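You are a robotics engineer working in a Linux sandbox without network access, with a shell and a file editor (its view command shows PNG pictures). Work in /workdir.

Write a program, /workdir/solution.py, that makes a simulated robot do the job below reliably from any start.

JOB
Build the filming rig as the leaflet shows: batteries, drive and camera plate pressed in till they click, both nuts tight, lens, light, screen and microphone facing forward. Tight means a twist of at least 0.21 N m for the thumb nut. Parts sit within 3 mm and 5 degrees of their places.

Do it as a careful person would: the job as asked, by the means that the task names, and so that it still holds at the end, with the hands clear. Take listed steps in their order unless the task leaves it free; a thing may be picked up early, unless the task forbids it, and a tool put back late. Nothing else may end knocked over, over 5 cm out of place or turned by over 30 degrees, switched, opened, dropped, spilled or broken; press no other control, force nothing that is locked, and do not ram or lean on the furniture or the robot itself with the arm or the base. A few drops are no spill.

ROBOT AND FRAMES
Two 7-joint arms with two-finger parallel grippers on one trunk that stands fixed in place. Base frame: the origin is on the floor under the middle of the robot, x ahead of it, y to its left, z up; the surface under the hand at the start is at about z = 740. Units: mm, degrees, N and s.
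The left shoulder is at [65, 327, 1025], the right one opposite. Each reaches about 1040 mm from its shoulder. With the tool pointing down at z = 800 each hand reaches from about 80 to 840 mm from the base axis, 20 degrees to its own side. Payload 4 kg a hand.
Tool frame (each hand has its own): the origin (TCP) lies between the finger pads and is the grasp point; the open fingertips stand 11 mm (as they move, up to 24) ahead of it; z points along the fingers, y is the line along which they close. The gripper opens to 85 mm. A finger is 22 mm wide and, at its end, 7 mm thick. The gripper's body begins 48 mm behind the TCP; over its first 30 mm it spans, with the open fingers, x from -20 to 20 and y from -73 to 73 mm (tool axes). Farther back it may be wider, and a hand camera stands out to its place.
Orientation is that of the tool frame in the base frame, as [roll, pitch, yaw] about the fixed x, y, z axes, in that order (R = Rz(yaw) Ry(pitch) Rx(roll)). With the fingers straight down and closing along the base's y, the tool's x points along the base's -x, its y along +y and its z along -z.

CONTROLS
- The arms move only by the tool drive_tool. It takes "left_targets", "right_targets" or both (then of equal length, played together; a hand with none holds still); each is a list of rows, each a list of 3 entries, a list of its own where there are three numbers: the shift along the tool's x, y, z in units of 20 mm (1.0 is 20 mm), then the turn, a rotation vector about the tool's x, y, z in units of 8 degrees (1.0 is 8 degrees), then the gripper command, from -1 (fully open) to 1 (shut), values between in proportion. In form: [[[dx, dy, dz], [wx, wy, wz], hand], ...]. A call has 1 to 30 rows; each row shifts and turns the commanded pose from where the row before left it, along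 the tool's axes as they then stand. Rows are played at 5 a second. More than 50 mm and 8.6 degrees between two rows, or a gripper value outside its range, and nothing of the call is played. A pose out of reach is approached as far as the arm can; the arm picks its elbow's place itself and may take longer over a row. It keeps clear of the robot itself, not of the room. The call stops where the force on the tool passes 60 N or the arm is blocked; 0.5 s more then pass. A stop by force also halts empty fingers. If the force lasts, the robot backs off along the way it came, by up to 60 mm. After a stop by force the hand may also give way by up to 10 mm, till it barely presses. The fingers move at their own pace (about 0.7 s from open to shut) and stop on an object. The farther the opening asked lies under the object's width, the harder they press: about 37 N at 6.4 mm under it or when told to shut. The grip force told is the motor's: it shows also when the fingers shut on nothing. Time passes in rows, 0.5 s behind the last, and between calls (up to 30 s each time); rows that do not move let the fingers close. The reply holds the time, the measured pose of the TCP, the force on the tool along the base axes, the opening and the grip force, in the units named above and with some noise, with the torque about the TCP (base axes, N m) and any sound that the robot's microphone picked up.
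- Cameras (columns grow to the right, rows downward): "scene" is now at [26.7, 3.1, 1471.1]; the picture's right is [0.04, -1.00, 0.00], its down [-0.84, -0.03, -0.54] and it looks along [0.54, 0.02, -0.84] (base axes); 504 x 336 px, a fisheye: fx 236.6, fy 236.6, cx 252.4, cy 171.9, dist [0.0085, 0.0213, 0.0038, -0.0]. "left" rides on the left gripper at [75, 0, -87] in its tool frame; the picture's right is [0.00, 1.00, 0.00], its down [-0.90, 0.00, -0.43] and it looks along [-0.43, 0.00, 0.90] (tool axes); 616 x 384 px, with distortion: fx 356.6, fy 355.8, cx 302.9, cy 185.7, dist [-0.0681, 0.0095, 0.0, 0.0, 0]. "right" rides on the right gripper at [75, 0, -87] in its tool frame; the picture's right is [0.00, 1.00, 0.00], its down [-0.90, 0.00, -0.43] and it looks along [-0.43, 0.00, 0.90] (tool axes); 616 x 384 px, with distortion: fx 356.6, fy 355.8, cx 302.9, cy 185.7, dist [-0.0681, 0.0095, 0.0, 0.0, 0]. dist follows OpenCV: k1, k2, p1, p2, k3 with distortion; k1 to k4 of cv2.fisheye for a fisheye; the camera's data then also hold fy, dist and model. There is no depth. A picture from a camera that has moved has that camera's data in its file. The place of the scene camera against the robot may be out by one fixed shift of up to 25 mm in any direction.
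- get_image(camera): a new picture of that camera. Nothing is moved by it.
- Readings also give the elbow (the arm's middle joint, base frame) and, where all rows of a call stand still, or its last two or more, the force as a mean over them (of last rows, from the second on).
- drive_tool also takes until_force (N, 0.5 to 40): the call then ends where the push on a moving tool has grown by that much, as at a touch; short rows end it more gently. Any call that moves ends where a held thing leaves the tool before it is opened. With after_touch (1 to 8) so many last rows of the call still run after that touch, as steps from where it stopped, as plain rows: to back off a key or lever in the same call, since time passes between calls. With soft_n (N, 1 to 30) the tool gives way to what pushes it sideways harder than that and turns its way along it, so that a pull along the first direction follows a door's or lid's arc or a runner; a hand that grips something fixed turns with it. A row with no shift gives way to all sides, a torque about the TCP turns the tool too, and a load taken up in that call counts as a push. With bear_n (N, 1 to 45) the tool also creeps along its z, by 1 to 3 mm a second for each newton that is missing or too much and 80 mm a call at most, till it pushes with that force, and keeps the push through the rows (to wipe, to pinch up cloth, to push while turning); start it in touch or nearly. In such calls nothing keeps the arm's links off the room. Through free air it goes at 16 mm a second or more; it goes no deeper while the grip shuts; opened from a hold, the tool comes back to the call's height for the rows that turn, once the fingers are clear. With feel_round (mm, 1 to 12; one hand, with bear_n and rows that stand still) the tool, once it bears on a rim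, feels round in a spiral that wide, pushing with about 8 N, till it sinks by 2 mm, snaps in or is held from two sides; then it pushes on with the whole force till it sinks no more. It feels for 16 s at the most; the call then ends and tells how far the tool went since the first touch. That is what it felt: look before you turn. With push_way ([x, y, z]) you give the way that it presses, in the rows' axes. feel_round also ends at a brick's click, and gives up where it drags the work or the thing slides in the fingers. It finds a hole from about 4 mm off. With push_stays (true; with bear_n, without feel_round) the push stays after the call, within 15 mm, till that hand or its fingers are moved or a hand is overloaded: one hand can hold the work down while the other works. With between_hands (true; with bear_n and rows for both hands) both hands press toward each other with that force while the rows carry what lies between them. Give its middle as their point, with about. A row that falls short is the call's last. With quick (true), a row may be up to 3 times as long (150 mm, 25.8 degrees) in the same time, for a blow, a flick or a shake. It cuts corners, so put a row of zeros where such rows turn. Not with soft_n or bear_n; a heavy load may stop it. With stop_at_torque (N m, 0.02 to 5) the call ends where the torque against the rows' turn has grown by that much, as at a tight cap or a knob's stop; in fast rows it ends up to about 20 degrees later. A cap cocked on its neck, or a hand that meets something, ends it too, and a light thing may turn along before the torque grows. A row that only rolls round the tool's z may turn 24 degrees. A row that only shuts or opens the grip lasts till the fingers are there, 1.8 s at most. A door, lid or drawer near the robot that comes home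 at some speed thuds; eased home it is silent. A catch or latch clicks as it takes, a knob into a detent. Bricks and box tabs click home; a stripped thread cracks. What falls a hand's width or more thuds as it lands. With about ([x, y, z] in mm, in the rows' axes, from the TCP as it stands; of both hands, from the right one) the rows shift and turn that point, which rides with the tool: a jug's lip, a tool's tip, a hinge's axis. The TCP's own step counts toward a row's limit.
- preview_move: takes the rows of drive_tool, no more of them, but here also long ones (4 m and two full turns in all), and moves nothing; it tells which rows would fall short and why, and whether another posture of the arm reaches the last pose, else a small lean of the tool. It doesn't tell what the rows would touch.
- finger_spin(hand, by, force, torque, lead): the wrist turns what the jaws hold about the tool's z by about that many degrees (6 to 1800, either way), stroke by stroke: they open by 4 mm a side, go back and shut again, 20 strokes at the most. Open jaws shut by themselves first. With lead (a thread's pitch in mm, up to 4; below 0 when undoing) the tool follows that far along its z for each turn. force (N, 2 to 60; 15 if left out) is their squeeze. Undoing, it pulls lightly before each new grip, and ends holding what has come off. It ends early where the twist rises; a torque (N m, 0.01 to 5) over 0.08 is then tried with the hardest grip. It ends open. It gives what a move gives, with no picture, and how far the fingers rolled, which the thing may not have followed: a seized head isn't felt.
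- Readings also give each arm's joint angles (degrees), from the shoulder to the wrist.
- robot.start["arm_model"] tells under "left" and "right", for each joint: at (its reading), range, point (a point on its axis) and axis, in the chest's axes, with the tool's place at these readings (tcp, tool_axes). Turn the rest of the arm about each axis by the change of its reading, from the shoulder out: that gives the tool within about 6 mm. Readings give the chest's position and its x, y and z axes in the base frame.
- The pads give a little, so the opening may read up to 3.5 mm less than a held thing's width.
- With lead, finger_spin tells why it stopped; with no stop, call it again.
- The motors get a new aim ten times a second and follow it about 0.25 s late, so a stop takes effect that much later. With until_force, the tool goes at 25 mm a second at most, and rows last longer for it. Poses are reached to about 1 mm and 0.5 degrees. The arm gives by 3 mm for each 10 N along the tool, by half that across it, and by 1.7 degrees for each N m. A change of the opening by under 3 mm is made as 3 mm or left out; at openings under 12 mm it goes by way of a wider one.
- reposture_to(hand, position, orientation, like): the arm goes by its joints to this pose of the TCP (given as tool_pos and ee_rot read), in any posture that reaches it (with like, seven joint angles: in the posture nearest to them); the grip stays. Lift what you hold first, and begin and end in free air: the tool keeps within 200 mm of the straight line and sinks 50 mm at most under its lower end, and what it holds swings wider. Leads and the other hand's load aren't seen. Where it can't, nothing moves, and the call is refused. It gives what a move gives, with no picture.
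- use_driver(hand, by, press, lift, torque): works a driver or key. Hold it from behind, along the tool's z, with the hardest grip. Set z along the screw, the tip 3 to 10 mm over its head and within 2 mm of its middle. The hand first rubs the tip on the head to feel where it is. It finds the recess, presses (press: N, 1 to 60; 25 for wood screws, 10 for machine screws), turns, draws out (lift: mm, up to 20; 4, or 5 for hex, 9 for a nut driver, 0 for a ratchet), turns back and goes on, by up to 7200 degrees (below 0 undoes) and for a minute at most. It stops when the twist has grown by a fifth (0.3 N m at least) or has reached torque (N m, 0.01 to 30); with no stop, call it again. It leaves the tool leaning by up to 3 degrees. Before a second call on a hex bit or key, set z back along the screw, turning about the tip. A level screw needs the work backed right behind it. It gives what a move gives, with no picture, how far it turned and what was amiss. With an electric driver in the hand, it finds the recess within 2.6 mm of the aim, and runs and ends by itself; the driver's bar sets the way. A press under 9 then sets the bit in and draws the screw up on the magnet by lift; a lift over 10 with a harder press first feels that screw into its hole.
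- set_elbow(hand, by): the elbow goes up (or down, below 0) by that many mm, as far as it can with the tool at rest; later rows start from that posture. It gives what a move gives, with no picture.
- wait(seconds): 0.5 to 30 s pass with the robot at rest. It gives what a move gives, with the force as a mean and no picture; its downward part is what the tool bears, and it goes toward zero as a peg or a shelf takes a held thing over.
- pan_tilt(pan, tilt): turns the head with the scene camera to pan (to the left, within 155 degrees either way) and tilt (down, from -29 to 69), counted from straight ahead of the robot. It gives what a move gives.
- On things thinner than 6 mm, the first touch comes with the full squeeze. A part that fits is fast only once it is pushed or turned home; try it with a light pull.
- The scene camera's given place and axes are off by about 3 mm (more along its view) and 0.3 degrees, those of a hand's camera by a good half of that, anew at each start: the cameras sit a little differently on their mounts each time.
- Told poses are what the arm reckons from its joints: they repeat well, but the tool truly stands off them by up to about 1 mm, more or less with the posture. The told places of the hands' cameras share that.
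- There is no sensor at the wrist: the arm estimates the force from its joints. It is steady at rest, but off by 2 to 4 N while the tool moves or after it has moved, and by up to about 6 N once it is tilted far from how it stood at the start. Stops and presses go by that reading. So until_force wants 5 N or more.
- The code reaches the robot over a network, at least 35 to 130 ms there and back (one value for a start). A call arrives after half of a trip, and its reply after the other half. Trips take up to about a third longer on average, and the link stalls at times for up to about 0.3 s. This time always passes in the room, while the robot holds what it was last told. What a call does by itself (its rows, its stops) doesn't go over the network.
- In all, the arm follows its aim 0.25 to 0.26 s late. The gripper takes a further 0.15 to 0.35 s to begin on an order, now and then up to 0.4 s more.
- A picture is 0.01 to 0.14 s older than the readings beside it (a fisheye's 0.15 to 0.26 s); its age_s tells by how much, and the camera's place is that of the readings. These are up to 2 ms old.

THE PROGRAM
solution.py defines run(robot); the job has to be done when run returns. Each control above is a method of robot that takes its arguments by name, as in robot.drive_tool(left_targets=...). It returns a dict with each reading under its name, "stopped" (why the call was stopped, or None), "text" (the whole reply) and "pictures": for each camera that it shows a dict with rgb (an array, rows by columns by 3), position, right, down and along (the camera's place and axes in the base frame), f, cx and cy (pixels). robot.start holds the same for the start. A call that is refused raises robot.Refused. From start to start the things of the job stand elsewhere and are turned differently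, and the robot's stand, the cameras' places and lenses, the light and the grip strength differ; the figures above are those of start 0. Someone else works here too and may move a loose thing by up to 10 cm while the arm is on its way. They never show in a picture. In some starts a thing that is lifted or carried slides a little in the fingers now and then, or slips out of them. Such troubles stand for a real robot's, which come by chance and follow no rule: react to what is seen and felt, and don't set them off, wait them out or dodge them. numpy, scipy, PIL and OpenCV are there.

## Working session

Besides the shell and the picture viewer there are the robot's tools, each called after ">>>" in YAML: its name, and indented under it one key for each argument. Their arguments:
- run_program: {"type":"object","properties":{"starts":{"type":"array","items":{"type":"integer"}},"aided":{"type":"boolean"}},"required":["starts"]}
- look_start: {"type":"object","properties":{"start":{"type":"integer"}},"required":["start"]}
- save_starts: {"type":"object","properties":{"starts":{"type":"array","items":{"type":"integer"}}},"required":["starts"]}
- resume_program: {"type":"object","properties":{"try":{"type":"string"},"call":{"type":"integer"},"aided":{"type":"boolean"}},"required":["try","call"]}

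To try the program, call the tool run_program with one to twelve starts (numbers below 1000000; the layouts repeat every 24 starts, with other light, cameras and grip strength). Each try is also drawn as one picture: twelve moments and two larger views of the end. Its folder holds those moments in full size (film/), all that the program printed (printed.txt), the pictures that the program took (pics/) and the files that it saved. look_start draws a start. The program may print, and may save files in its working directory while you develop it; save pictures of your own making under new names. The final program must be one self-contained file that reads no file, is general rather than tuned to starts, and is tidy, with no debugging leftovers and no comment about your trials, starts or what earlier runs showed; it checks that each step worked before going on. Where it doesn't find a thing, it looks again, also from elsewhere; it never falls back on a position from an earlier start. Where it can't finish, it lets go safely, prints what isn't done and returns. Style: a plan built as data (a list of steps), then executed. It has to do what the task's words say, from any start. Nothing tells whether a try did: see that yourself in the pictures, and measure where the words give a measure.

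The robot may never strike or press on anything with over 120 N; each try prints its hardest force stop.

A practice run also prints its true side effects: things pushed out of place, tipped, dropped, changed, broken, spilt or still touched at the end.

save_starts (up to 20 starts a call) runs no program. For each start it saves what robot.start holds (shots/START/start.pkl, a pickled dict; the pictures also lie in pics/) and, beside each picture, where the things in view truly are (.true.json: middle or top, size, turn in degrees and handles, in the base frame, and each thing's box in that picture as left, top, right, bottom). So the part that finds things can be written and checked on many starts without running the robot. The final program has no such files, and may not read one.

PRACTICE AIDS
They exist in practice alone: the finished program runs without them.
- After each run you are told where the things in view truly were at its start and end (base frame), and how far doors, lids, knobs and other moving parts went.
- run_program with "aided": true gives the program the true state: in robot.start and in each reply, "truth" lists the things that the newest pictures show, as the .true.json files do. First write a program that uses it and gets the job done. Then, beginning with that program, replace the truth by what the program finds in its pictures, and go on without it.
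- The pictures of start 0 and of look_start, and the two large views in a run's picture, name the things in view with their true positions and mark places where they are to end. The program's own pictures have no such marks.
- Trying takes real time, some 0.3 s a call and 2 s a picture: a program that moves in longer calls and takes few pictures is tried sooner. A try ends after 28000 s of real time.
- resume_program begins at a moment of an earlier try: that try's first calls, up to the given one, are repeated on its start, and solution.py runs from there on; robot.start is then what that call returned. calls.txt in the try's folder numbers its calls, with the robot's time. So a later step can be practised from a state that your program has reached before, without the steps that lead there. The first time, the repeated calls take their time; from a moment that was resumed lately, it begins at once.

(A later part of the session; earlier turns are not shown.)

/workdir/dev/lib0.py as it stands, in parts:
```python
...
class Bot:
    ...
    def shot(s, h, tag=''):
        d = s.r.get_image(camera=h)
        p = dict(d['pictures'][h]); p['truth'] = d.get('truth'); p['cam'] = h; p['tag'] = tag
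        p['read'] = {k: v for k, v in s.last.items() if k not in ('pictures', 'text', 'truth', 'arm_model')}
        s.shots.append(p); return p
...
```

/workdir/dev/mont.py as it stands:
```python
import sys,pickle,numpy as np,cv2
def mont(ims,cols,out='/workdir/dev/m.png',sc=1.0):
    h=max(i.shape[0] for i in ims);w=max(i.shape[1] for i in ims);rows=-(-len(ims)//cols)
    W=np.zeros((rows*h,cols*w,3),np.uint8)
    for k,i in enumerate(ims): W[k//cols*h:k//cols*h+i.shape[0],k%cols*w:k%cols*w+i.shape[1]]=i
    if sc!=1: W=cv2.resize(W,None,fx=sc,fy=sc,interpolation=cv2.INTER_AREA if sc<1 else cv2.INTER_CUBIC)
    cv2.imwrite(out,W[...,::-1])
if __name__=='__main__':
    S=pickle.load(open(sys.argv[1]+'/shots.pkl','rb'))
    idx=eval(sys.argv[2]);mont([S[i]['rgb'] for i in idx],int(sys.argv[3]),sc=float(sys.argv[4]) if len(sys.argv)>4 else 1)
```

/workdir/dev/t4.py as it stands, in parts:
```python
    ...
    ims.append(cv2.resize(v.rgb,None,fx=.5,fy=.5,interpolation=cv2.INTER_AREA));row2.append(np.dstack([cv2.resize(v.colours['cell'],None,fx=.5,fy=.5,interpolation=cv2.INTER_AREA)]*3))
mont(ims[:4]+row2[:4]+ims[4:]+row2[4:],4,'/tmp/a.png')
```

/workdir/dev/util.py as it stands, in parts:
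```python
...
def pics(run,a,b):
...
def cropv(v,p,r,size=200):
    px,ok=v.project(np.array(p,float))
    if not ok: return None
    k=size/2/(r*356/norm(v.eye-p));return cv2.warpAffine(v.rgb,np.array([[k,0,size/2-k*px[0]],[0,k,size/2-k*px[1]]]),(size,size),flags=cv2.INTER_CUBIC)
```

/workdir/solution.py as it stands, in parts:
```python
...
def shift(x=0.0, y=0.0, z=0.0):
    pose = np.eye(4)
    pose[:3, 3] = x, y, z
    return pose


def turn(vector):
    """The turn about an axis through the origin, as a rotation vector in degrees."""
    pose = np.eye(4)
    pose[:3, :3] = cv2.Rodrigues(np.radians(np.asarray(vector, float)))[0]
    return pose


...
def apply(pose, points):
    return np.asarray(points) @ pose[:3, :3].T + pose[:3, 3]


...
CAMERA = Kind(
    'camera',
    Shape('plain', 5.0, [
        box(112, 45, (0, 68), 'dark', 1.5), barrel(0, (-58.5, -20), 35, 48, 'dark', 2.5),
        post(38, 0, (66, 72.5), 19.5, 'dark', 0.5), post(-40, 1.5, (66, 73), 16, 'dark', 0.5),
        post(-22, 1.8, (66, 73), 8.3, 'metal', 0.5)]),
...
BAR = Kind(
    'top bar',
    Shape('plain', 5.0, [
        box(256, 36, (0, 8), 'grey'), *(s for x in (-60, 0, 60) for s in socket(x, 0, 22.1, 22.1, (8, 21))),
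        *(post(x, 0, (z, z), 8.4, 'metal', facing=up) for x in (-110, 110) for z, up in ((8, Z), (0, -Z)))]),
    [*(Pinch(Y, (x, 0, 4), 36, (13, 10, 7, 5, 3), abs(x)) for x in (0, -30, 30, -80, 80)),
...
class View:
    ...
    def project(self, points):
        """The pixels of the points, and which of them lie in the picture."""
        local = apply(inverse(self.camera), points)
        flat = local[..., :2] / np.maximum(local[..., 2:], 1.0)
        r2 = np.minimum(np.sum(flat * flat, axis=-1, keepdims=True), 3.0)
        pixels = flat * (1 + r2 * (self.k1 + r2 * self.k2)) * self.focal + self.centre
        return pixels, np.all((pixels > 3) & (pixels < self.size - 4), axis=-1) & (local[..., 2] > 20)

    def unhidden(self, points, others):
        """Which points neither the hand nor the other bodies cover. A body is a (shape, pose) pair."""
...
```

View /workdir/runs/035_start21/pics/000_scene.png

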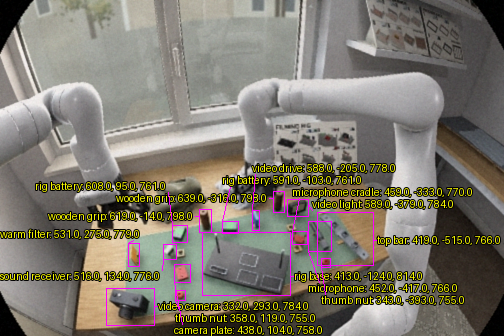

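>>> run_program:
  starts: [300,301,302,303,304,305,306,307,308,309,310,311]

```text
start 300: the program ran to its end; ended at 1468 s after 701 calls; force stops 0; side effects: none; picture: runs/036_start300/film.png
truly, at the start (base frame, mm): rig base middle [551.0, -63.0, 814.0], turned -92.0 degrees; wooden grip middle [719.0, 244.0, 798.0], turned -36.0 degrees; wooden grip middle [675.0, -395.0, 798.0], turned 85.0 degrees; video camera middle [461.0, 350.0, 784.0], turned -143.0 degrees; top bar middle [557.0, -537.0, 755.0], turned -179.0 degrees; video light middle [716.0, -304.0, 784.0], turned -124.0 degrees; warm filter middle [634.0, 307.0, 779.0], turned 1.0 degrees; sound receiver middle [588.0, 152.0, 776.0], turned -66.0 degrees; microphone cradle middle [412.0, -206.0, 770.0], turned -20.0 degrees; microphone middle [513.0, -383.0, 761.0], turned -171.0 degrees; rig battery middle [719.0, 30.0, 761.0], turned -38.0 degrees; thumb nut middle [423.0, -124.0, 755.0], turned 10.0 degrees; rig battery middle [726.0, 116.0, 761.0], turned 27.0 degrees; thumb nut middle [449.0, -369.0, 755.0], turned 92.0 degrees; video drive middle [690.0, -173.0, 778.0], turned 1.0 degrees; camera plate middle [414.0, 138.0, 758.0], turned 113.0 degrees
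truly, at the end (base frame, mm): rig base middle [551.0, -64.0, 814.0], turned -92.0 degrees; wooden grip middle [536.0, 48.0, 814.0], turned 172.0 degrees; wooden grip middle [527.0, -173.0, 814.0], turned -81.0 degrees; video camera middle [514.0, -62.0, 814.0], turned -92.0 degrees; top bar middle [531.0, -64.0, 874.0], turned -92.0 degrees; video light middle [533.0, -4.0, 908.0], turned -92.0 degrees; warm filter middle [526.0, -4.0, 929.0], turned -92.0 degrees; sound receiver middle [532.0, -64.0, 900.0], turned -92.0 degrees; microphone cradle middle [529.0, -123.0, 894.0], turned 88.0 degrees; microphone middle [530.0, -123.0, 912.0], turned -93.0 degrees; rig battery middle [598.0, -51.0, 777.0], turned -92.0 degrees; thumb nut middle [536.0, 47.0, 879.0], turned 50.0 degrees; thumb nut middle [527.0, -173.0, 879.0], turned 178.0 degrees
The rig is built.

start 301: the program ran to its end; ended at 1499 s after 682 calls; force stops 0; side effects: none; picture: runs/036_start301/film.png
truly, at the start (base frame, mm): rig base middle [487.0, 18.0, 814.0], turned -90.0 degrees; wooden grip middle [621.0, 211.0, 798.0], turned 143.0 degrees; wooden grip middle [494.0, -500.0, 790.0], turned -149.0 degrees; video camera middle [392.0, 339.0, 784.0], turned -9.0 degrees; top bar middle [525.0, -368.0, 766.0], turned 0.0 degrees; video light middle [632.0, -208.0, 784.0], turned 28.0 degrees; warm filter middle [590.0, 407.0, 779.0], turned 0.0 degrees; sound receiver middle [683.0, 175.0, 776.0], turned 105.0 degrees; microphone cradle middle [358.0, 61.0, 770.0], turned -131.0 degrees; microphone middle [364.0, -228.0, 761.0], turned 22.0 degrees; rig battery middle [650.0, 308.0, 761.0], turned 77.0 degrees; thumb nut middle [497.0, 314.0, 755.0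], turned 25.0 degrees; rig battery middle [600.0, 25.0, 761.0], turned -96.0 degrees; thumb nut middle [614.0, -141.0, 755.0], turned 172.0 degrees; video drive middle [637.0, -73.0, 778.0], turned 0.0 degrees; camera plate middle [368.0, 238.0, 758.0], turned -118.0 degrees
truly, at the end (base frame, mm): rig base middle [488.0, 17.0, 814.0], turned -90.0 degrees; wooden grip middle [468.0, 127.0, 814.0], turned -157.0 degrees; wooden grip middle [467.0, -92.0, 814.0], turned -150.0 degrees; video camera middle [450.0, 17.0, 814.0], turned -90.0 degrees; top bar middle [469.0, 18.0, 874.0], turned 89.0 degrees; video light middle [468.0, 77.0, 908.0], turned -90.0 degrees; warm filter middle [461.0, 77.0, 929.0], turned -90.0 degrees; sound receiver middle [469.0, 17.0, 900.0], turned -91.0 degrees; microphone cradle middle [468.0, -43.0, 894.0], turned 89.0 degrees; microphone middle [468.0, -42.0, 912.0], turned -91.0 degrees; rig battery middle [535.0, 112.0, 777.0], turned -90.0 degrees; thumb nut middle [469.0, 127.0, 879.0], turned 111.0 degrees; rig battery middle [534.0, 32.0, 777.0], turned -90.0 degrees; thumb nut middle [467.0, -93.0, 879.0], turned -165.0 degrees
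The rig is built.

start 302: the program ran to its end; ended at 1669 s after 794 calls; force stops 0; side effects: none; picture: runs/036_start302/film.png
truly, at the start (base frame, mm): rig base middle [585.0, -90.0, 814.0], turned -90.0 degrees; wooden grip middle [756.0, 154.0, 798.0], turned -24.0 degrees; wooden grip middle [744.0, -263.0, 798.0], turned -33.0 degrees; video camera middle [558.0, 299.0, 784.0], turned 92.0 degrees; top bar middle [625.0, -475.0, 766.0], turned 0.0 degrees; video light middle [779.0, -415.0, 784.0], turned 28.0 degrees; warm filter middle [685.0, 300.0, 779.0], turned 0.0 degrees; sound receiver middle [633.0, 108.0, 776.0], turned -25.0 degrees; microphone cradle middle [472.0, -233.0, 770.0], turned 156.0 degrees; microphone middle [572.0, -343.0, 761.0], turned -89.0 degrees; rig battery middle [697.0, 235.0, 761.0], turned -96.0 degrees; thumb nut middle [528.0, 115.0, 755.0], turned 38.0 degrees; rig battery middle [770.0, -77.0, 761.0], turned 46.0 degrees; thumb nut middle [445.0, -351.0, 752.0], turned 179.0 degrees; video drive middle [735.0, -180.0, 778.0], turned 0.0 degrees; camera plate middle [460.0, 206.0, 758.0], turned 37.0 degrees
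truly, at the end (base frame, mm): rig base middle [586.0, -90.0, 814.0], turned -90.0 degrees; wooden grip middle [567.0, 20.0, 814.0], turned -53.0 degrees; wooden grip middle [567.0, -200.0, 814.0], turned 119.0 degrees; video camera middle [549.0, -90.0, 814.0], turned -90.0 degrees; top bar middle [567.0, -90.0, 874.0], turned 90.0 degrees; video light middle [566.0, -30.0, 908.0], turned -90.0 degrees; warm filter middle [559.0, -30.0, 929.0], turned 90.0 degrees; sound receiver middle [567.0, -90.0, 900.0], turned -90.0 degrees; microphone cradle middle [567.0, -150.0, 894.0], turned -90.0 degrees; microphone middle [568.0, -150.0, 912.0], turned -90.0 degrees; rig battery middle [632.0, 5.0, 777.0], turned 90.0 degrees; thumb nut middle [566.0, 20.0, 879.0], turned 103.0 degrees; thumb nut middle [566.0, -200.0, 879.0], turned -15.0 degrees; video drive middle [636.0, -175.0, 794.0], turned 90.0 degrees
press in the drive: stopped in row 4 (right hand): the held thing left the tool; the commanded pose is now the measured one
The rig is built.

start 303: the program ran to its end; ended at 1599 s after 723 calls; force stops 0; side effects: none; picture: runs/036_start303/film.png
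truly, at the start (base frame, mm): rig base middle [554.0, -73.0, 814.0], turned 92.0 degrees; wooden grip middle [752.0, 159.0, 798.0], turned 95.0 degrees; wooden grip middle [792.0, -317.0, 798.0], turned -164.0 degrees; video camera middle [528.0, 216.0, 784.0], turned 11.0 degrees; top bar middle [635.0, -483.0, 766.0], turned 1.0 degrees; video light middle [716.0, -359.0, 784.0], turned -64.0 degrees; warm filter middle [688.0, 292.0, 779.0], turned 1.0 degrees; sound receiver middle [790.0, 107.0, 776.0], turned 24.0 degrees; microphone cradle middle [472.0, -410.0, 770.0], turned 45.0 degrees; microphone middle [605.0, -398.0, 766.0], turned -89.0 degrees; rig battery middle [767.0, 250.0, 761.0], turned 48.0 degrees; thumb nut middle [487.0, 306.0, 755.0], turned 121.0 degrees; rig battery middle [672.0, -2.0, 761.0], turned 60.0 degrees; thumb nut middle [465.0, -339.0, 755.0], turned 59.0 degrees; video drive middle [743.0, -187.0, 778.0], turned 1.0 degrees; camera plate middle [461.0, 113.0, 758.0], turned 112.0 degrees
truly, at the end (base frame, mm): rig base middle [555.0, -73.0, 814.0], turned 91.0 degrees; wooden grip middle [572.0, 38.0, 814.0], turned 48.0 degrees; wooden grip middle [577.0, -182.0, 814.0], turned -43.0 degrees; video camera middle [593.0, -71.0, 814.0], turned 91.0 degrees; top bar middle [574.0, -72.0, 874.0], turned 91.0 degrees; video light middle [576.0, -132.0, 908.0], turned 91.0 degrees; warm filter middle [583.0, -131.0, 929.0], turned -89.0 degrees; sound receiver middle [575.0, -72.0, 900.0], turned 91.0 degrees; microphone cradle middle [574.0, -11.0, 894.0], turned 91.0 degrees; microphone middle [574.0, -11.0, 912.0], turned 91.0 degrees; rig battery middle [509.0, -89.0, 777.0], turned -89.0 degrees; thumb nut middle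 [572.0, 38.0, 879.0], turned 175.0 degrees; rig battery middle [511.0, -169.0, 777.0], turned -89.0 degrees; thumb nut middle [577.0, -182.0, 879.0], turned 120.0 degrees; video drive middle [502.0, 11.0, 794.0], turned 92.0 degrees
The rig is built.

start 304: the program ran to its end; ended at 1786 s after 855 calls; force stops 0; side effects: none; picture: runs/036_start304/film.png
truly, at the start (base frame, mm): rig base middle [535.0, -90.0, 814.0], turned -90.0 degrees; wooden grip middle [649.0, 180.0, 798.0], turned 140.0 degrees; wooden grip middle [742.0, -437.0, 798.0], turned -118.0 degrees; video camera middle [485.0, 259.0, 784.0], turned 36.0 degrees; top bar middle [602.0, -535.0, 758.0], turned -57.0 degrees; video light middle [635.0, -280.0, 784.0], turned 75.0 degrees; warm filter middle [635.0, 300.0, 779.0], turned 0.0 degrees; sound receiver middle [595.0, 157.0, 776.0], turned -179.0 degrees; microphone cradle middle [448.0, -465.0, 770.0], turned 120.0 degrees; microphone middle [546.0, -390.0, 766.0], turned -90.0 degrees; rig battery middle [723.0, -130.0, 761.0], turned -20.0 degrees; thumb nut middle [406.0, -28.0, 755.0], turned -104.0 degrees; rig battery middle [708.0, 61.0, 761.0], turned 62.0 degrees; thumb nut middle [398.0, -376.0, 752.0], turned 30.0 degrees; video drive middle [685.0, -180.0, 778.0], turned 0.0 degrees; camera plate middle [530.0, 101.0, 758.0], turned -179.0 degrees
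truly, at the end (base frame, mm): rig base middle [533.0, -91.0, 814.0], turned -91.0 degrees; wooden grip middle [516.0, 20.0, 814.0], turned -163.0 degrees; wooden grip middle [511.0, -200.0, 814.0], turned -42.0 degrees; video camera middle [495.0, -90.0, 814.0], turned -91.0 degrees; top bar middle [514.0, -90.0, 874.0], turned 89.0 degrees; video light middle [514.0, -30.0, 908.0], turned -91.0 degrees; warm filter middle [507.0, -30.0, 929.0], turned -91.0 degrees; sound receiver middle [514.0, -90.0, 900.0], turned -91.0 degrees; microphone cradle middle [513.0, -150.0, 894.0], turned -91.0 degrees; microphone middle [514.0, -150.0, 912.0], turned -92.0 degrees; rig battery middle [580.0, -77.0, 777.0], turned 89.0 degrees; thumb nut middle [516.0, 20.0, 879.0], turned -75.0 degrees; thumb nut middle [511.0, -200.0, 879.0], turned 75.0 degrees
press in the left battery: the battery did not come up in the fingers
press in the left battery: stopped in row 6 (right hand): the held thing left the tool; the commanded pose is now the measured one
press in the left battery: stopped (right hand): the held thing left the tool; the commanded pose is now the measured one
The rig is built.

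start 305: the program ran to its end; ended at 1476 s after 679 calls; force stops 0; side effects: none; picture: runs/036_start305/film.png
truly, at the start (base frame, mm): rig base middle [435.0, -40.0, 814.0], turned -90.0 degrees; wooden grip middle [584.0, 303.0, 798.0], turned -35.0 degrees; wooden grip middle [554.0, -335.0, 798.0], turned 62.0 degrees; video camera middle [430.0, 349.0, 784.0], turned 79.0 degrees; top bar middle [475.0, -425.0, 766.0], turned 0.0 degrees; video light middle [617.0, -284.0, 784.0], turned -88.0 degrees; warm filter middle [535.0, 350.0, 779.0], turned 0.0 degrees; sound receiver middle [591.0, 50.0, 776.0], turned -130.0 degrees; microphone cradle middle [313.0, -59.0, 770.0], turned 76.0 degrees; microphone middle [381.0, -339.0, 761.0], turned -125.0 degrees; rig battery middle [593.0, 155.0, 761.0], turned -27.0 degrees; thumb nut middle [306.0, 155.0, 755.0], turned -114.0 degrees; rig battery middle [599.0, -50.0, 761.0], turned -145.0 degrees; thumb nut middle [330.0, -139.0, 755.0], turned 73.0 degrees; video drive middle [585.0, -130.0, 778.0], turned 0.0 degrees; camera plate middle [461.0, 223.0, 758.0], turned 146.0 degrees
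truly, at the end (base frame, mm): rig base middle [436.0, -40.0, 814.0], turned -90.0 degrees; wooden grip middle [415.0, 70.0, 814.0], turned -21.0 degrees; wooden grip middle [416.0, -150.0, 814.0], turned 32.0 degrees; video camera middle [398.0, -40.0, 814.0], turned -90.0 degrees; top bar middle [416.0, -40.0, 874.0], turned 90.0 degrees; video light middle [415.0, 21.0, 908.0], turned -90.0 degrees; warm filter middle [409.0, 21.0, 929.0], turned -90.0 degrees; sound receiver middle [416.0, -40.0, 900.0], turned -90.0 degrees; microphone cradle middle [416.0, -100.0, 894.0], turned -90.0 degrees; microphone middle [418.0, -100.0, 912.0], turned -90.0 degrees; rig battery middle [482.0, 55.0, 777.0], turned 90.0 degrees; thumb nut middle [416.0, 70.0, 879.0], turned -38.0 degrees; rig battery middle [482.0, -25.0, 777.0], turned -90.0 degrees; thumb nut middle [415.0, -150.0, 879.0], turned -107.0 degrees; video drive middle [485.0, -125.0, 794.0], turned 90.0 degrees
The rig is built.

start 306: the program ran to its end; ended at 1619 s after 771 calls; force stops 0; side effects: none; picture: runs/036_start306/film.png
truly, at the start (base frame, mm): rig base middle [481.0, 67.0, 814.0], turned -89.0 degrees; wooden grip middle [675.0, 387.0, 798.0], turned -98.0 degrees; wooden grip middle [602.0, -215.0, 798.0], turned 2.0 degrees; video camera middle [410.0, 458.0, 784.0], turned 91.0 degrees; top bar middle [466.0, -358.0, 763.0], turned 2.0 degrees; video light middle [627.0, -112.0, 784.0], turned 90.0 degrees; warm filter middle [571.0, 460.0, 779.0], turned 1.0 degrees; sound receiver middle [595.0, 366.0, 776.0], turned -96.0 degrees; microphone cradle middle [403.0, -164.0, 770.0], turned 3.0 degrees; microphone middle [499.0, -232.0, 766.0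], turned -89.0 degrees; rig battery middle [674.0, 303.0, 761.0], turned -112.0 degrees; thumb nut middle [419.0, 237.0, 755.0], turned 27.0 degrees; rig battery middle [685.0, -71.0, 761.0], turned -93.0 degrees; thumb nut middle [344.0, 196.0, 754.0], turned 63.0 degrees; video drive middle [633.0, -19.0, 778.0], turned 1.0 degrees; camera plate middle [457.0, 319.0, 758.0], turned -112.0 degrees
truly, at the end (base frame, mm): rig base middle [482.0, 67.0, 814.0], turned -89.0 degrees; wooden grip middle [459.0, 177.0, 814.0], turned 98.0 degrees; wooden grip middle [464.0, -43.0, 814.0], turned -57.0 degrees; video camera middle [444.0, 65.0, 814.0], turned -88.0 degrees; top bar middle [462.0, 67.0, 874.0], turned -89.0 degrees; video light middle [459.0, 127.0, 908.0], turned -89.0 degrees; warm filter middle [452.0, 127.0, 929.0], turned -89.0 degrees; sound receiver middle [462.0, 67.0, 900.0], turned -89.0 degrees; microphone cradle middle [463.0, 7.0, 894.0], turned 91.0 degrees; microphone middle [464.0, 7.0, 912.0], turned -89.0 degrees; rig battery middle [525.0, 163.0, 777.0], turned -88.0 degrees; thumb nut middle [459.0, 177.0, 879.0], turned 13.0 degrees; rig battery middle [527.0, 83.0, 777.0], turned 91.0 degrees; thumb nut middle [464.0, -43.0, 879.0], turned 68.0 degrees; video drive middle [534.0, -16.0, 794.0], turned 91.0 degrees
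tighten the right thumb nut: stopped in row 5 (left hand): the held thing left the tool; the commanded pose is now the measured one
The rig is built.

start 307: the program ran to its end; ended at 1529 s after 745 calls; force stops 0; side effects: none; picture: runs/036_start307/film.png
truly, at the start (base frame, mm): rig base middle [585.0, -80.0, 814.0], turned -90.0 degrees; wooden grip middle [773.0, 225.0, 798.0], turned 84.0 degrees; wooden grip middle [728.0, -335.0, 798.0], turned -44.0 degrees; video camera middle [574.0, 273.0, 784.0], turned -111.0 degrees; top bar middle [628.0, -512.0, 761.0], turned -139.0 degrees; video light middle [725.0, -252.0, 784.0], turned 133.0 degrees; warm filter middle [684.0, 311.0, 779.0], turned 0.0 degrees; sound receiver middle [688.0, 176.0, 776.0], turned 178.0 degrees; microphone cradle middle [462.0, -230.0, 770.0], turned 176.0 degrees; microphone middle [597.0, -380.0, 766.0], turned -90.0 degrees; rig battery middle [711.0, -29.0, 761.0], turned 14.0 degrees; thumb nut middle [485.0, 166.0, 755.0], turned -59.0 degrees; rig battery middle [706.0, -97.0, 761.0], turned 162.0 degrees; thumb nut middle [445.0, 18.0, 752.0], turned -163.0 degrees; video drive middle [736.0, -169.0, 778.0], turned 0.0 degrees; camera plate middle [568.0, 110.0, 758.0], turned 118.0 degrees
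truly, at the end (base frame, mm): rig base middle [587.0, -79.0, 814.0], turned -90.0 degrees; wooden grip middle [567.0, 31.0, 814.0], turned -36.0 degrees; wooden grip middle [567.0, -189.0, 814.0], turned -44.0 degrees; video camera middle [549.0, -79.0, 814.0], turned -90.0 degrees; top bar middle [567.0, -79.0, 874.0], turned -90.0 degrees; video light middle [566.0, -19.0, 908.0], turned -90.0 degrees; warm filter middle [559.0, -20.0, 929.0], turned 90.0 degrees; sound receiver middle [568.0, -79.0, 900.0], turned -90.0 degrees; microphone cradle middle [567.0, -139.0, 894.0], turned -90.0 degrees; microphone middle [568.0, -139.0, 912.0], turned -90.0 degrees; rig battery middle [632.0, 16.0, 777.0], turned 91.0 degrees; thumb nut middle [566.0, 31.0, 879.0], turned 12.0 degrees; thumb nut middle [567.0, -189.0, 879.0], turned -60.0 degrees; video drive middle [637.0, -164.0, 794.0], turned -90.0 degrees
press in the left battery: the fingers did not close on the battery
The rig is built.

start 308: the program ran to its end; ended at 1601 s after 739 calls; force stops 0; side effects: none; picture: runs/036_start308/film.png
truly, at the start (base frame, mm): rig base middle [380.0, -28.0, 814.0], turned -91.0 degrees; wooden grip middle [585.0, 0.0, 798.0], turned -139.0 degrees; wooden grip middle [552.0, -373.0, 798.0], turned 96.0 degrees; video camera middle [358.0, 323.0, 784.0], turned -97.0 degrees; top bar middle [448.0, -475.0, 759.0], turned -12.0 degrees; video light middle [573.0, -264.0, 784.0], turned -120.0 degrees; warm filter middle [484.0, 360.0, 779.0], turned -1.0 degrees; sound receiver middle [537.0, 226.0, 776.0], turned -113.0 degrees; microphone cradle middle [389.0, -211.0, 770.0], turned -81.0 degrees; microphone middle [288.0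, -340.0, 761.0], turned -78.0 degrees; rig battery middle [461.0, 272.0, 761.0], turned 53.0 degrees; thumb nut middle [267.0, 276.0, 755.0], turned -140.0 degrees; rig battery middle [531.0, 76.0, 761.0], turned 165.0 degrees; thumb nut middle [258.0, -16.0, 755.0], turned 48.0 degrees; video drive middle [529.0, -120.0, 778.0], turned -1.0 degrees; camera plate middle [384.0, 220.0, 758.0], turned 33.0 degrees
truly, at the end (base frame, mm): rig base middle [381.0, -28.0, 814.0], turned -91.0 degrees; wooden grip middle [363.0, 82.0, 814.0], turned 25.0 degrees; wooden grip middle [359.0, -138.0, 814.0], turned -131.0 degrees; video camera middle [344.0, -28.0, 814.0], turned -91.0 degrees; top bar middle [361.0, -28.0, 874.0], turned 89.0 degrees; video light middle [361.0, 32.0, 908.0], turned -91.0 degrees; warm filter middle [354.0, 32.0, 929.0], turned -91.0 degrees; sound receiver middle [362.0, -28.0, 900.0], turned -91.0 degrees; microphone cradle middle [360.0, -88.0, 894.0], turned -91.0 degrees; microphone middle [361.0, -88.0, 912.0], turned -91.0 degrees; rig battery middle [428.0, 66.0, 777.0], turned -90.0 degrees; thumb nut middle [362.0, 82.0, 879.0], turned -26.0 degrees; rig battery middle [427.0, -14.0, 777.0], turned 90.0 degrees; thumb nut middle [360.0, -138.0, 879.0], turned 15.0 degrees; video drive middle [430.0, -114.0, 794.0], turned 89.0 degrees
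press in the camera plate: the fingers did not close on the camera plate
The rig is built.

start 309: the program ran to its end; ended at 1478 s after 678 calls; force stops 0; side effects: none; picture: runs/036_start309/film.png
truly, at the start (base frame, mm): rig base middle [413.0, -124.0, 814.0], turned 59.0 degrees; wooden grip middle [619.0, -14.0, 798.0], turned -43.0 degrees; wooden grip middle [639.0, -316.0, 798.0], turned -61.0 degrees; video camera middle [332.0, 293.0, 784.0], turned -107.0 degrees; top bar middle [419.0, -515.0, 766.0], turned -167.0 degrees; video light middle [589.0, -378.0, 784.0], turned -87.0 degrees; warm filter middle [531.0, 275.0, 779.0], turned 1.0 degrees; sound receiver middle [516.0, 135.0, 776.0], turned -44.0 degrees; microphone cradle middle [459.0, -333.0, 770.0], turned -40.0 degrees; microphone middle [452.0, -416.0, 766.0], turned -89.0 degrees; rig battery middle [608.0, 95.0, 761.0], turned -25.0 degrees; thumb nut middle [358.0, 119.0, 755.0], turned 104.0 degrees; rig battery middle [591.0, -102.0, 761.0], turned 74.0 degrees; thumb nut middle [343.0, -393.0, 755.0], turned 38.0 degrees; video drive middle [588.0, -204.0, 778.0], turned 1.0 degrees; camera plate middle [438.0, 104.0, 758.0], turned 9.0 degrees
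truly, at the end (base frame, mm): rig base middle [413.0, -123.0, 814.0], turned 58.0 degrees; wooden grip middle [488.0, -40.0, 814.0], turned 120.0 degrees; wooden grip middle [372.0, -228.0, 814.0], turned 102.0 degrees; video camera middle [446.0, -144.0, 814.0], turned 58.0 degrees; top bar middle [431.0, -134.0, 874.0], turned -121.0 degrees; video light middle [400.0, -185.0, 908.0], turned 59.0 degrees; warm filter middle [407.0, -189.0, 929.0], turned -121.0 degrees; sound receiver middle [431.0, -133.0, 900.0], turned 59.0 degrees; microphone cradle middle [462.0, -83.0, 894.0], turned 59.0 degrees; microphone middle [462.0, -82.0, 912.0], turned 59.0 degrees; rig battery middle [366.0, -112.0, 777.0], turned -122.0 degrees; thumb nut middle [488.0, -40.0, 879.0], turned -169.0 degrees; rig battery middle [324.0, -180.0, 777.0], turned -122.0 degrees; thumb nut middle [373.0, -228.0, 879.0], turned 155.0 degrees; video drive middle [415.0, -25.0, 794.0], turned 59.0 degrees
The rig is built.

start 310: the program ran to its end; ended at 1558 s after 698 calls; force stops 0; side effects: none; picture: runs/036_start310/film.png
truly, at the start (base frame, mm): rig base middle [485.0, 10.0, 814.0], turned -90.0 degrees; wooden grip middle [666.0, 355.0, 798.0], turned 127.0 degrees; wooden grip middle [579.0, -290.0, 798.0], turned -20.0 degrees; video camera middle [424.0, 434.0, 784.0], turned 138.0 degrees; top bar middle [525.0, -375.0, 766.0], turned 0.0 degrees; video light middle [667.0, -240.0, 784.0], turned 173.0 degrees; warm filter middle [585.0, 400.0, 779.0], turned 0.0 degrees; sound receiver middle [588.0, 290.0, 776.0], turned -179.0 degrees; microphone cradle middle [550.0, -452.0, 757.0], turned 174.0 degrees; microphone middle [483.0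, -226.0, 761.0], turned 138.0 degrees; rig battery middle [635.0, 167.0, 761.0], turned -27.0 degrees; thumb nut middle [345.0, -21.0, 752.0], turned 5.0 degrees; rig battery middle [605.0, 48.0, 761.0], turned 44.0 degrees; thumb nut middle [389.0, -167.0, 755.0], turned 30.0 degrees; video drive middle [635.0, -80.0, 778.0], turned 0.0 degrees; camera plate middle [460.0, 307.0, 758.0], turned 58.0 degrees
truly, at the end (base frame, mm): rig base middle [486.0, 10.0, 814.0], turned -90.0 degrees; wooden grip middle [466.0, 120.0, 814.0], turned 36.0 degrees; wooden grip middle [465.0, -100.0, 814.0], turned -33.0 degrees; video camera middle [448.0, 11.0, 814.0], turned -90.0 degrees; top bar middle [467.0, 10.0, 874.0], turned 90.0 degrees; video light middle [466.0, 69.0, 908.0], turned -91.0 degrees; warm filter middle [459.0, 70.0, 929.0], turned -91.0 degrees; sound receiver middle [467.0, 10.0, 900.0], turned -90.0 degrees; microphone cradle middle [467.0, -50.0, 894.0], turned 90.0 degrees; microphone middle [466.0, -51.0, 912.0], turned -90.0 degrees; rig battery middle [532.0, 105.0, 777.0], turned 90.0 degrees; thumb nut middle [466.0, 120.0, 879.0], turned 167.0 degrees; rig battery middle [532.0, 25.0, 777.0], turned -90.0 degrees; thumb nut middle [466.0, -100.0, 879.0], turned 145.0 degrees; video drive middle [536.0, -75.0, 794.0], turned 90.0 degrees
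The rig is built.

start 311: the program ran to its end; ended at 1496 s after 689 calls; force stops 0; side effects: none; picture: runs/036_start311/film.png
truly, at the start (base frame, mm): rig base middle [591.0, 43.0, 814.0], turned -91.0 degrees; wooden grip middle [796.0, 95.0, 798.0], turned 98.0 degrees; wooden grip middle [761.0, -152.0, 798.0], turned 133.0 degrees; video camera middle [505.0, 424.0, 784.0], turned 46.0 degrees; top bar middle [633.0, -389.0, 761.0], turned 150.0 degrees; video light middle [772.0, -246.0, 784.0], turned 107.0 degrees; warm filter middle [695.0, 432.0, 779.0], turned -1.0 degrees; sound receiver middle [740.0, 391.0, 776.0], turned -31.0 degrees; microphone cradle middle [633.0, -132.0, 770.0], turned -99.0 degrees; microphone middle [599.0, -257.0, 766.0], turned -91.0 degrees; rig battery middle [772.0, 37.0, 761.0], turned -179.0 degrees; thumb nut middle [454.0, 299.0, 752.0], turned 111.0 degrees; rig battery middle [651.0, 379.0, 761.0], turned -81.0 degrees; thumb nut middle [475.0, 136.0, 755.0], turned 95.0 degrees; video drive middle [740.0, -48.0, 778.0], turned -1.0 degrees; camera plate middle [467.0, 198.0, 758.0], turned 10.0 degrees
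truly, at the end (base frame, mm): rig base middle [592.0, 43.0, 814.0], turned -91.0 degrees; wooden grip middle [571.0, -68.0, 814.0], turned 7.0 degrees; wooden grip middle [573.0, 153.0, 814.0], turned 148.0 degrees; video camera middle [554.0, 43.0, 814.0], turned -91.0 degrees; top bar middle [572.0, 43.0, 874.0], turned -91.0 degrees; video light middle [572.0, 103.0, 908.0], turned -91.0 degrees; warm filter middle [565.0, 102.0, 929.0], turned 89.0 degrees; sound receiver middle [573.0, 43.0, 900.0], turned -90.0 degrees; microphone cradle middle [571.0, -17.0, 894.0], turned -91.0 degrees; microphone middle [572.0, -17.0, 912.0], turned -91.0 degrees; thumb nut middle [571.0, -67.0, 879.0], turned -135.0 degrees; rig battery middle [639.0, 137.0, 777.0], turned -91.0 degrees; thumb nut middle [573.0, 153.0, 879.0], turned -38.0 degrees; video drive middle [641.0, -43.0, 794.0], turned -91.0 degrees
The rig is built.
```

```bash
cd /workdir/dev; cat > t8.py <<'E'
from util import *
B={302:(586,-90,-90),303:(555,-73,91),304:(533,-91,-91),305:(436,-40,-90),306:(482,67,-89),307:(587,-79,-90),308:(381,-28,-91),309:(413,-123,58),310:(486,10,-90),311:(592,43,-91)}
ims=[]
for n,(x,y,a) in B.items():
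    P=shift(x,y,748)@turn(a*Z);V=pics(f'036_start{n}',450,2000)
    rig=[(CAMERA.shape,P@shift(0,-20,30)),(BAR.shape,P@shift(0,-20,116))]
    pts=apply(P,np.array([(u,w,z) for u,z in ((-95,43),(-15,43),(85,77)) for w in (40,55)],float))
    best=None
    for sgn in (1,):
        C=[(v.project(pts)[1].sum()+(v.project(pts)[1]&v.unhidden(pts,rig)).sum()+v.shot['n']/3000,v) for v in V]
        s,v=max(C,key=lambda c:c[0])
    im=cropv(v,apply(P,np.array([0,20,50.])),165,256);cv2.putText(im,f"{n} #{v.shot['n']}",(4,16),0,.5,(255,255,0),2);ims.append(im)
mont(ims,5,'/tmp/a.png')
E
python3 t8.py; cd ..; cmp solution.py final_v5.txt && cmp solution.py runs/036_start311/solution.py && echo "solution.py is the tested file"; grep -nE "^(import|from) " solution.py; grep -niE "truth|pickle|open\(|imwrite|start [0-9]|trial|debug|sleep|todo" solution.py; grep -n "print(" solution.py; sed -n 1,14p solution.py
```

```text
solution.py is the tested file
7:import copy
8:import itertools
9:import random
10:import re
11:from dataclasses import dataclass, replace
12:from functools import cached_property, lru_cache
13:from typing import Callable
15:import cv2
16:import numpy as np
17:from scipy import ndimage
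18:from scipy.spatial import ConvexHull
19:from scipy.spatial.transform import Rotation
1798:                print(f'{step.title}: {setback}')
2056:                print(f'While standing clear: {setback}')
2085:    print('Not done: ' + '; '.join(step.title for step in undone) if undone else 'The rig is built.')
"""Builds the filming rig of the leaflet with two arms and their hand cameras.

Every part is modelled as a few boxes and cylinders. The models are fitted to the
pictures to find the parts, to plan grasps that touch nothing else, and to check each
step. Poses are 4 x 4 matrices; units are mm, degrees, N and N m.
"""
import copy
import itertools
import random
import re
from dataclasses import dataclass, replace
from functools import cached_property, lru_cache
from typing import Callable
```

View /tmp/a.png

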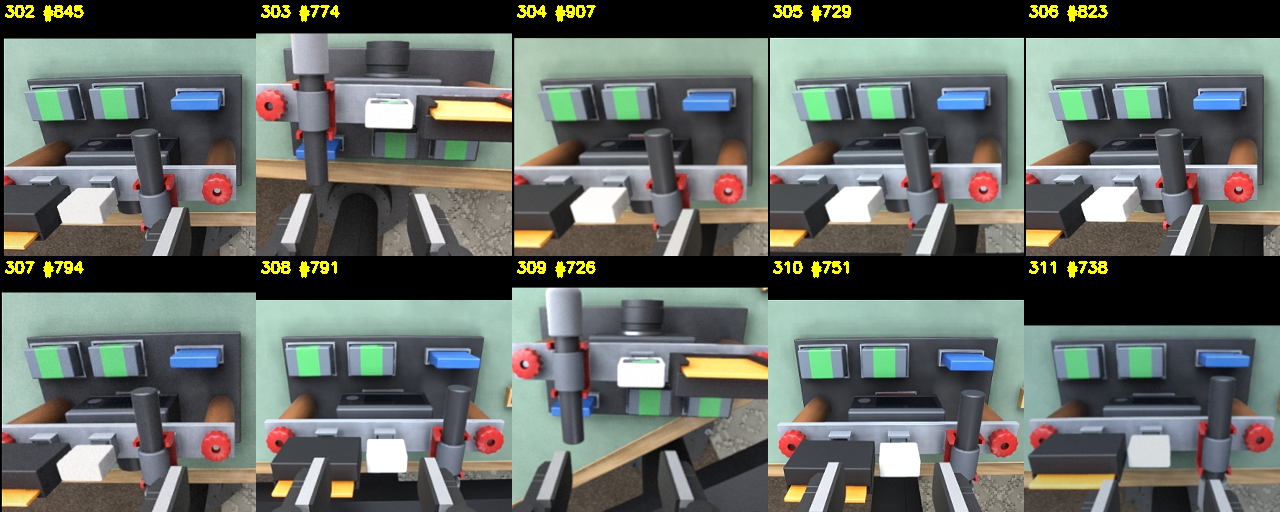

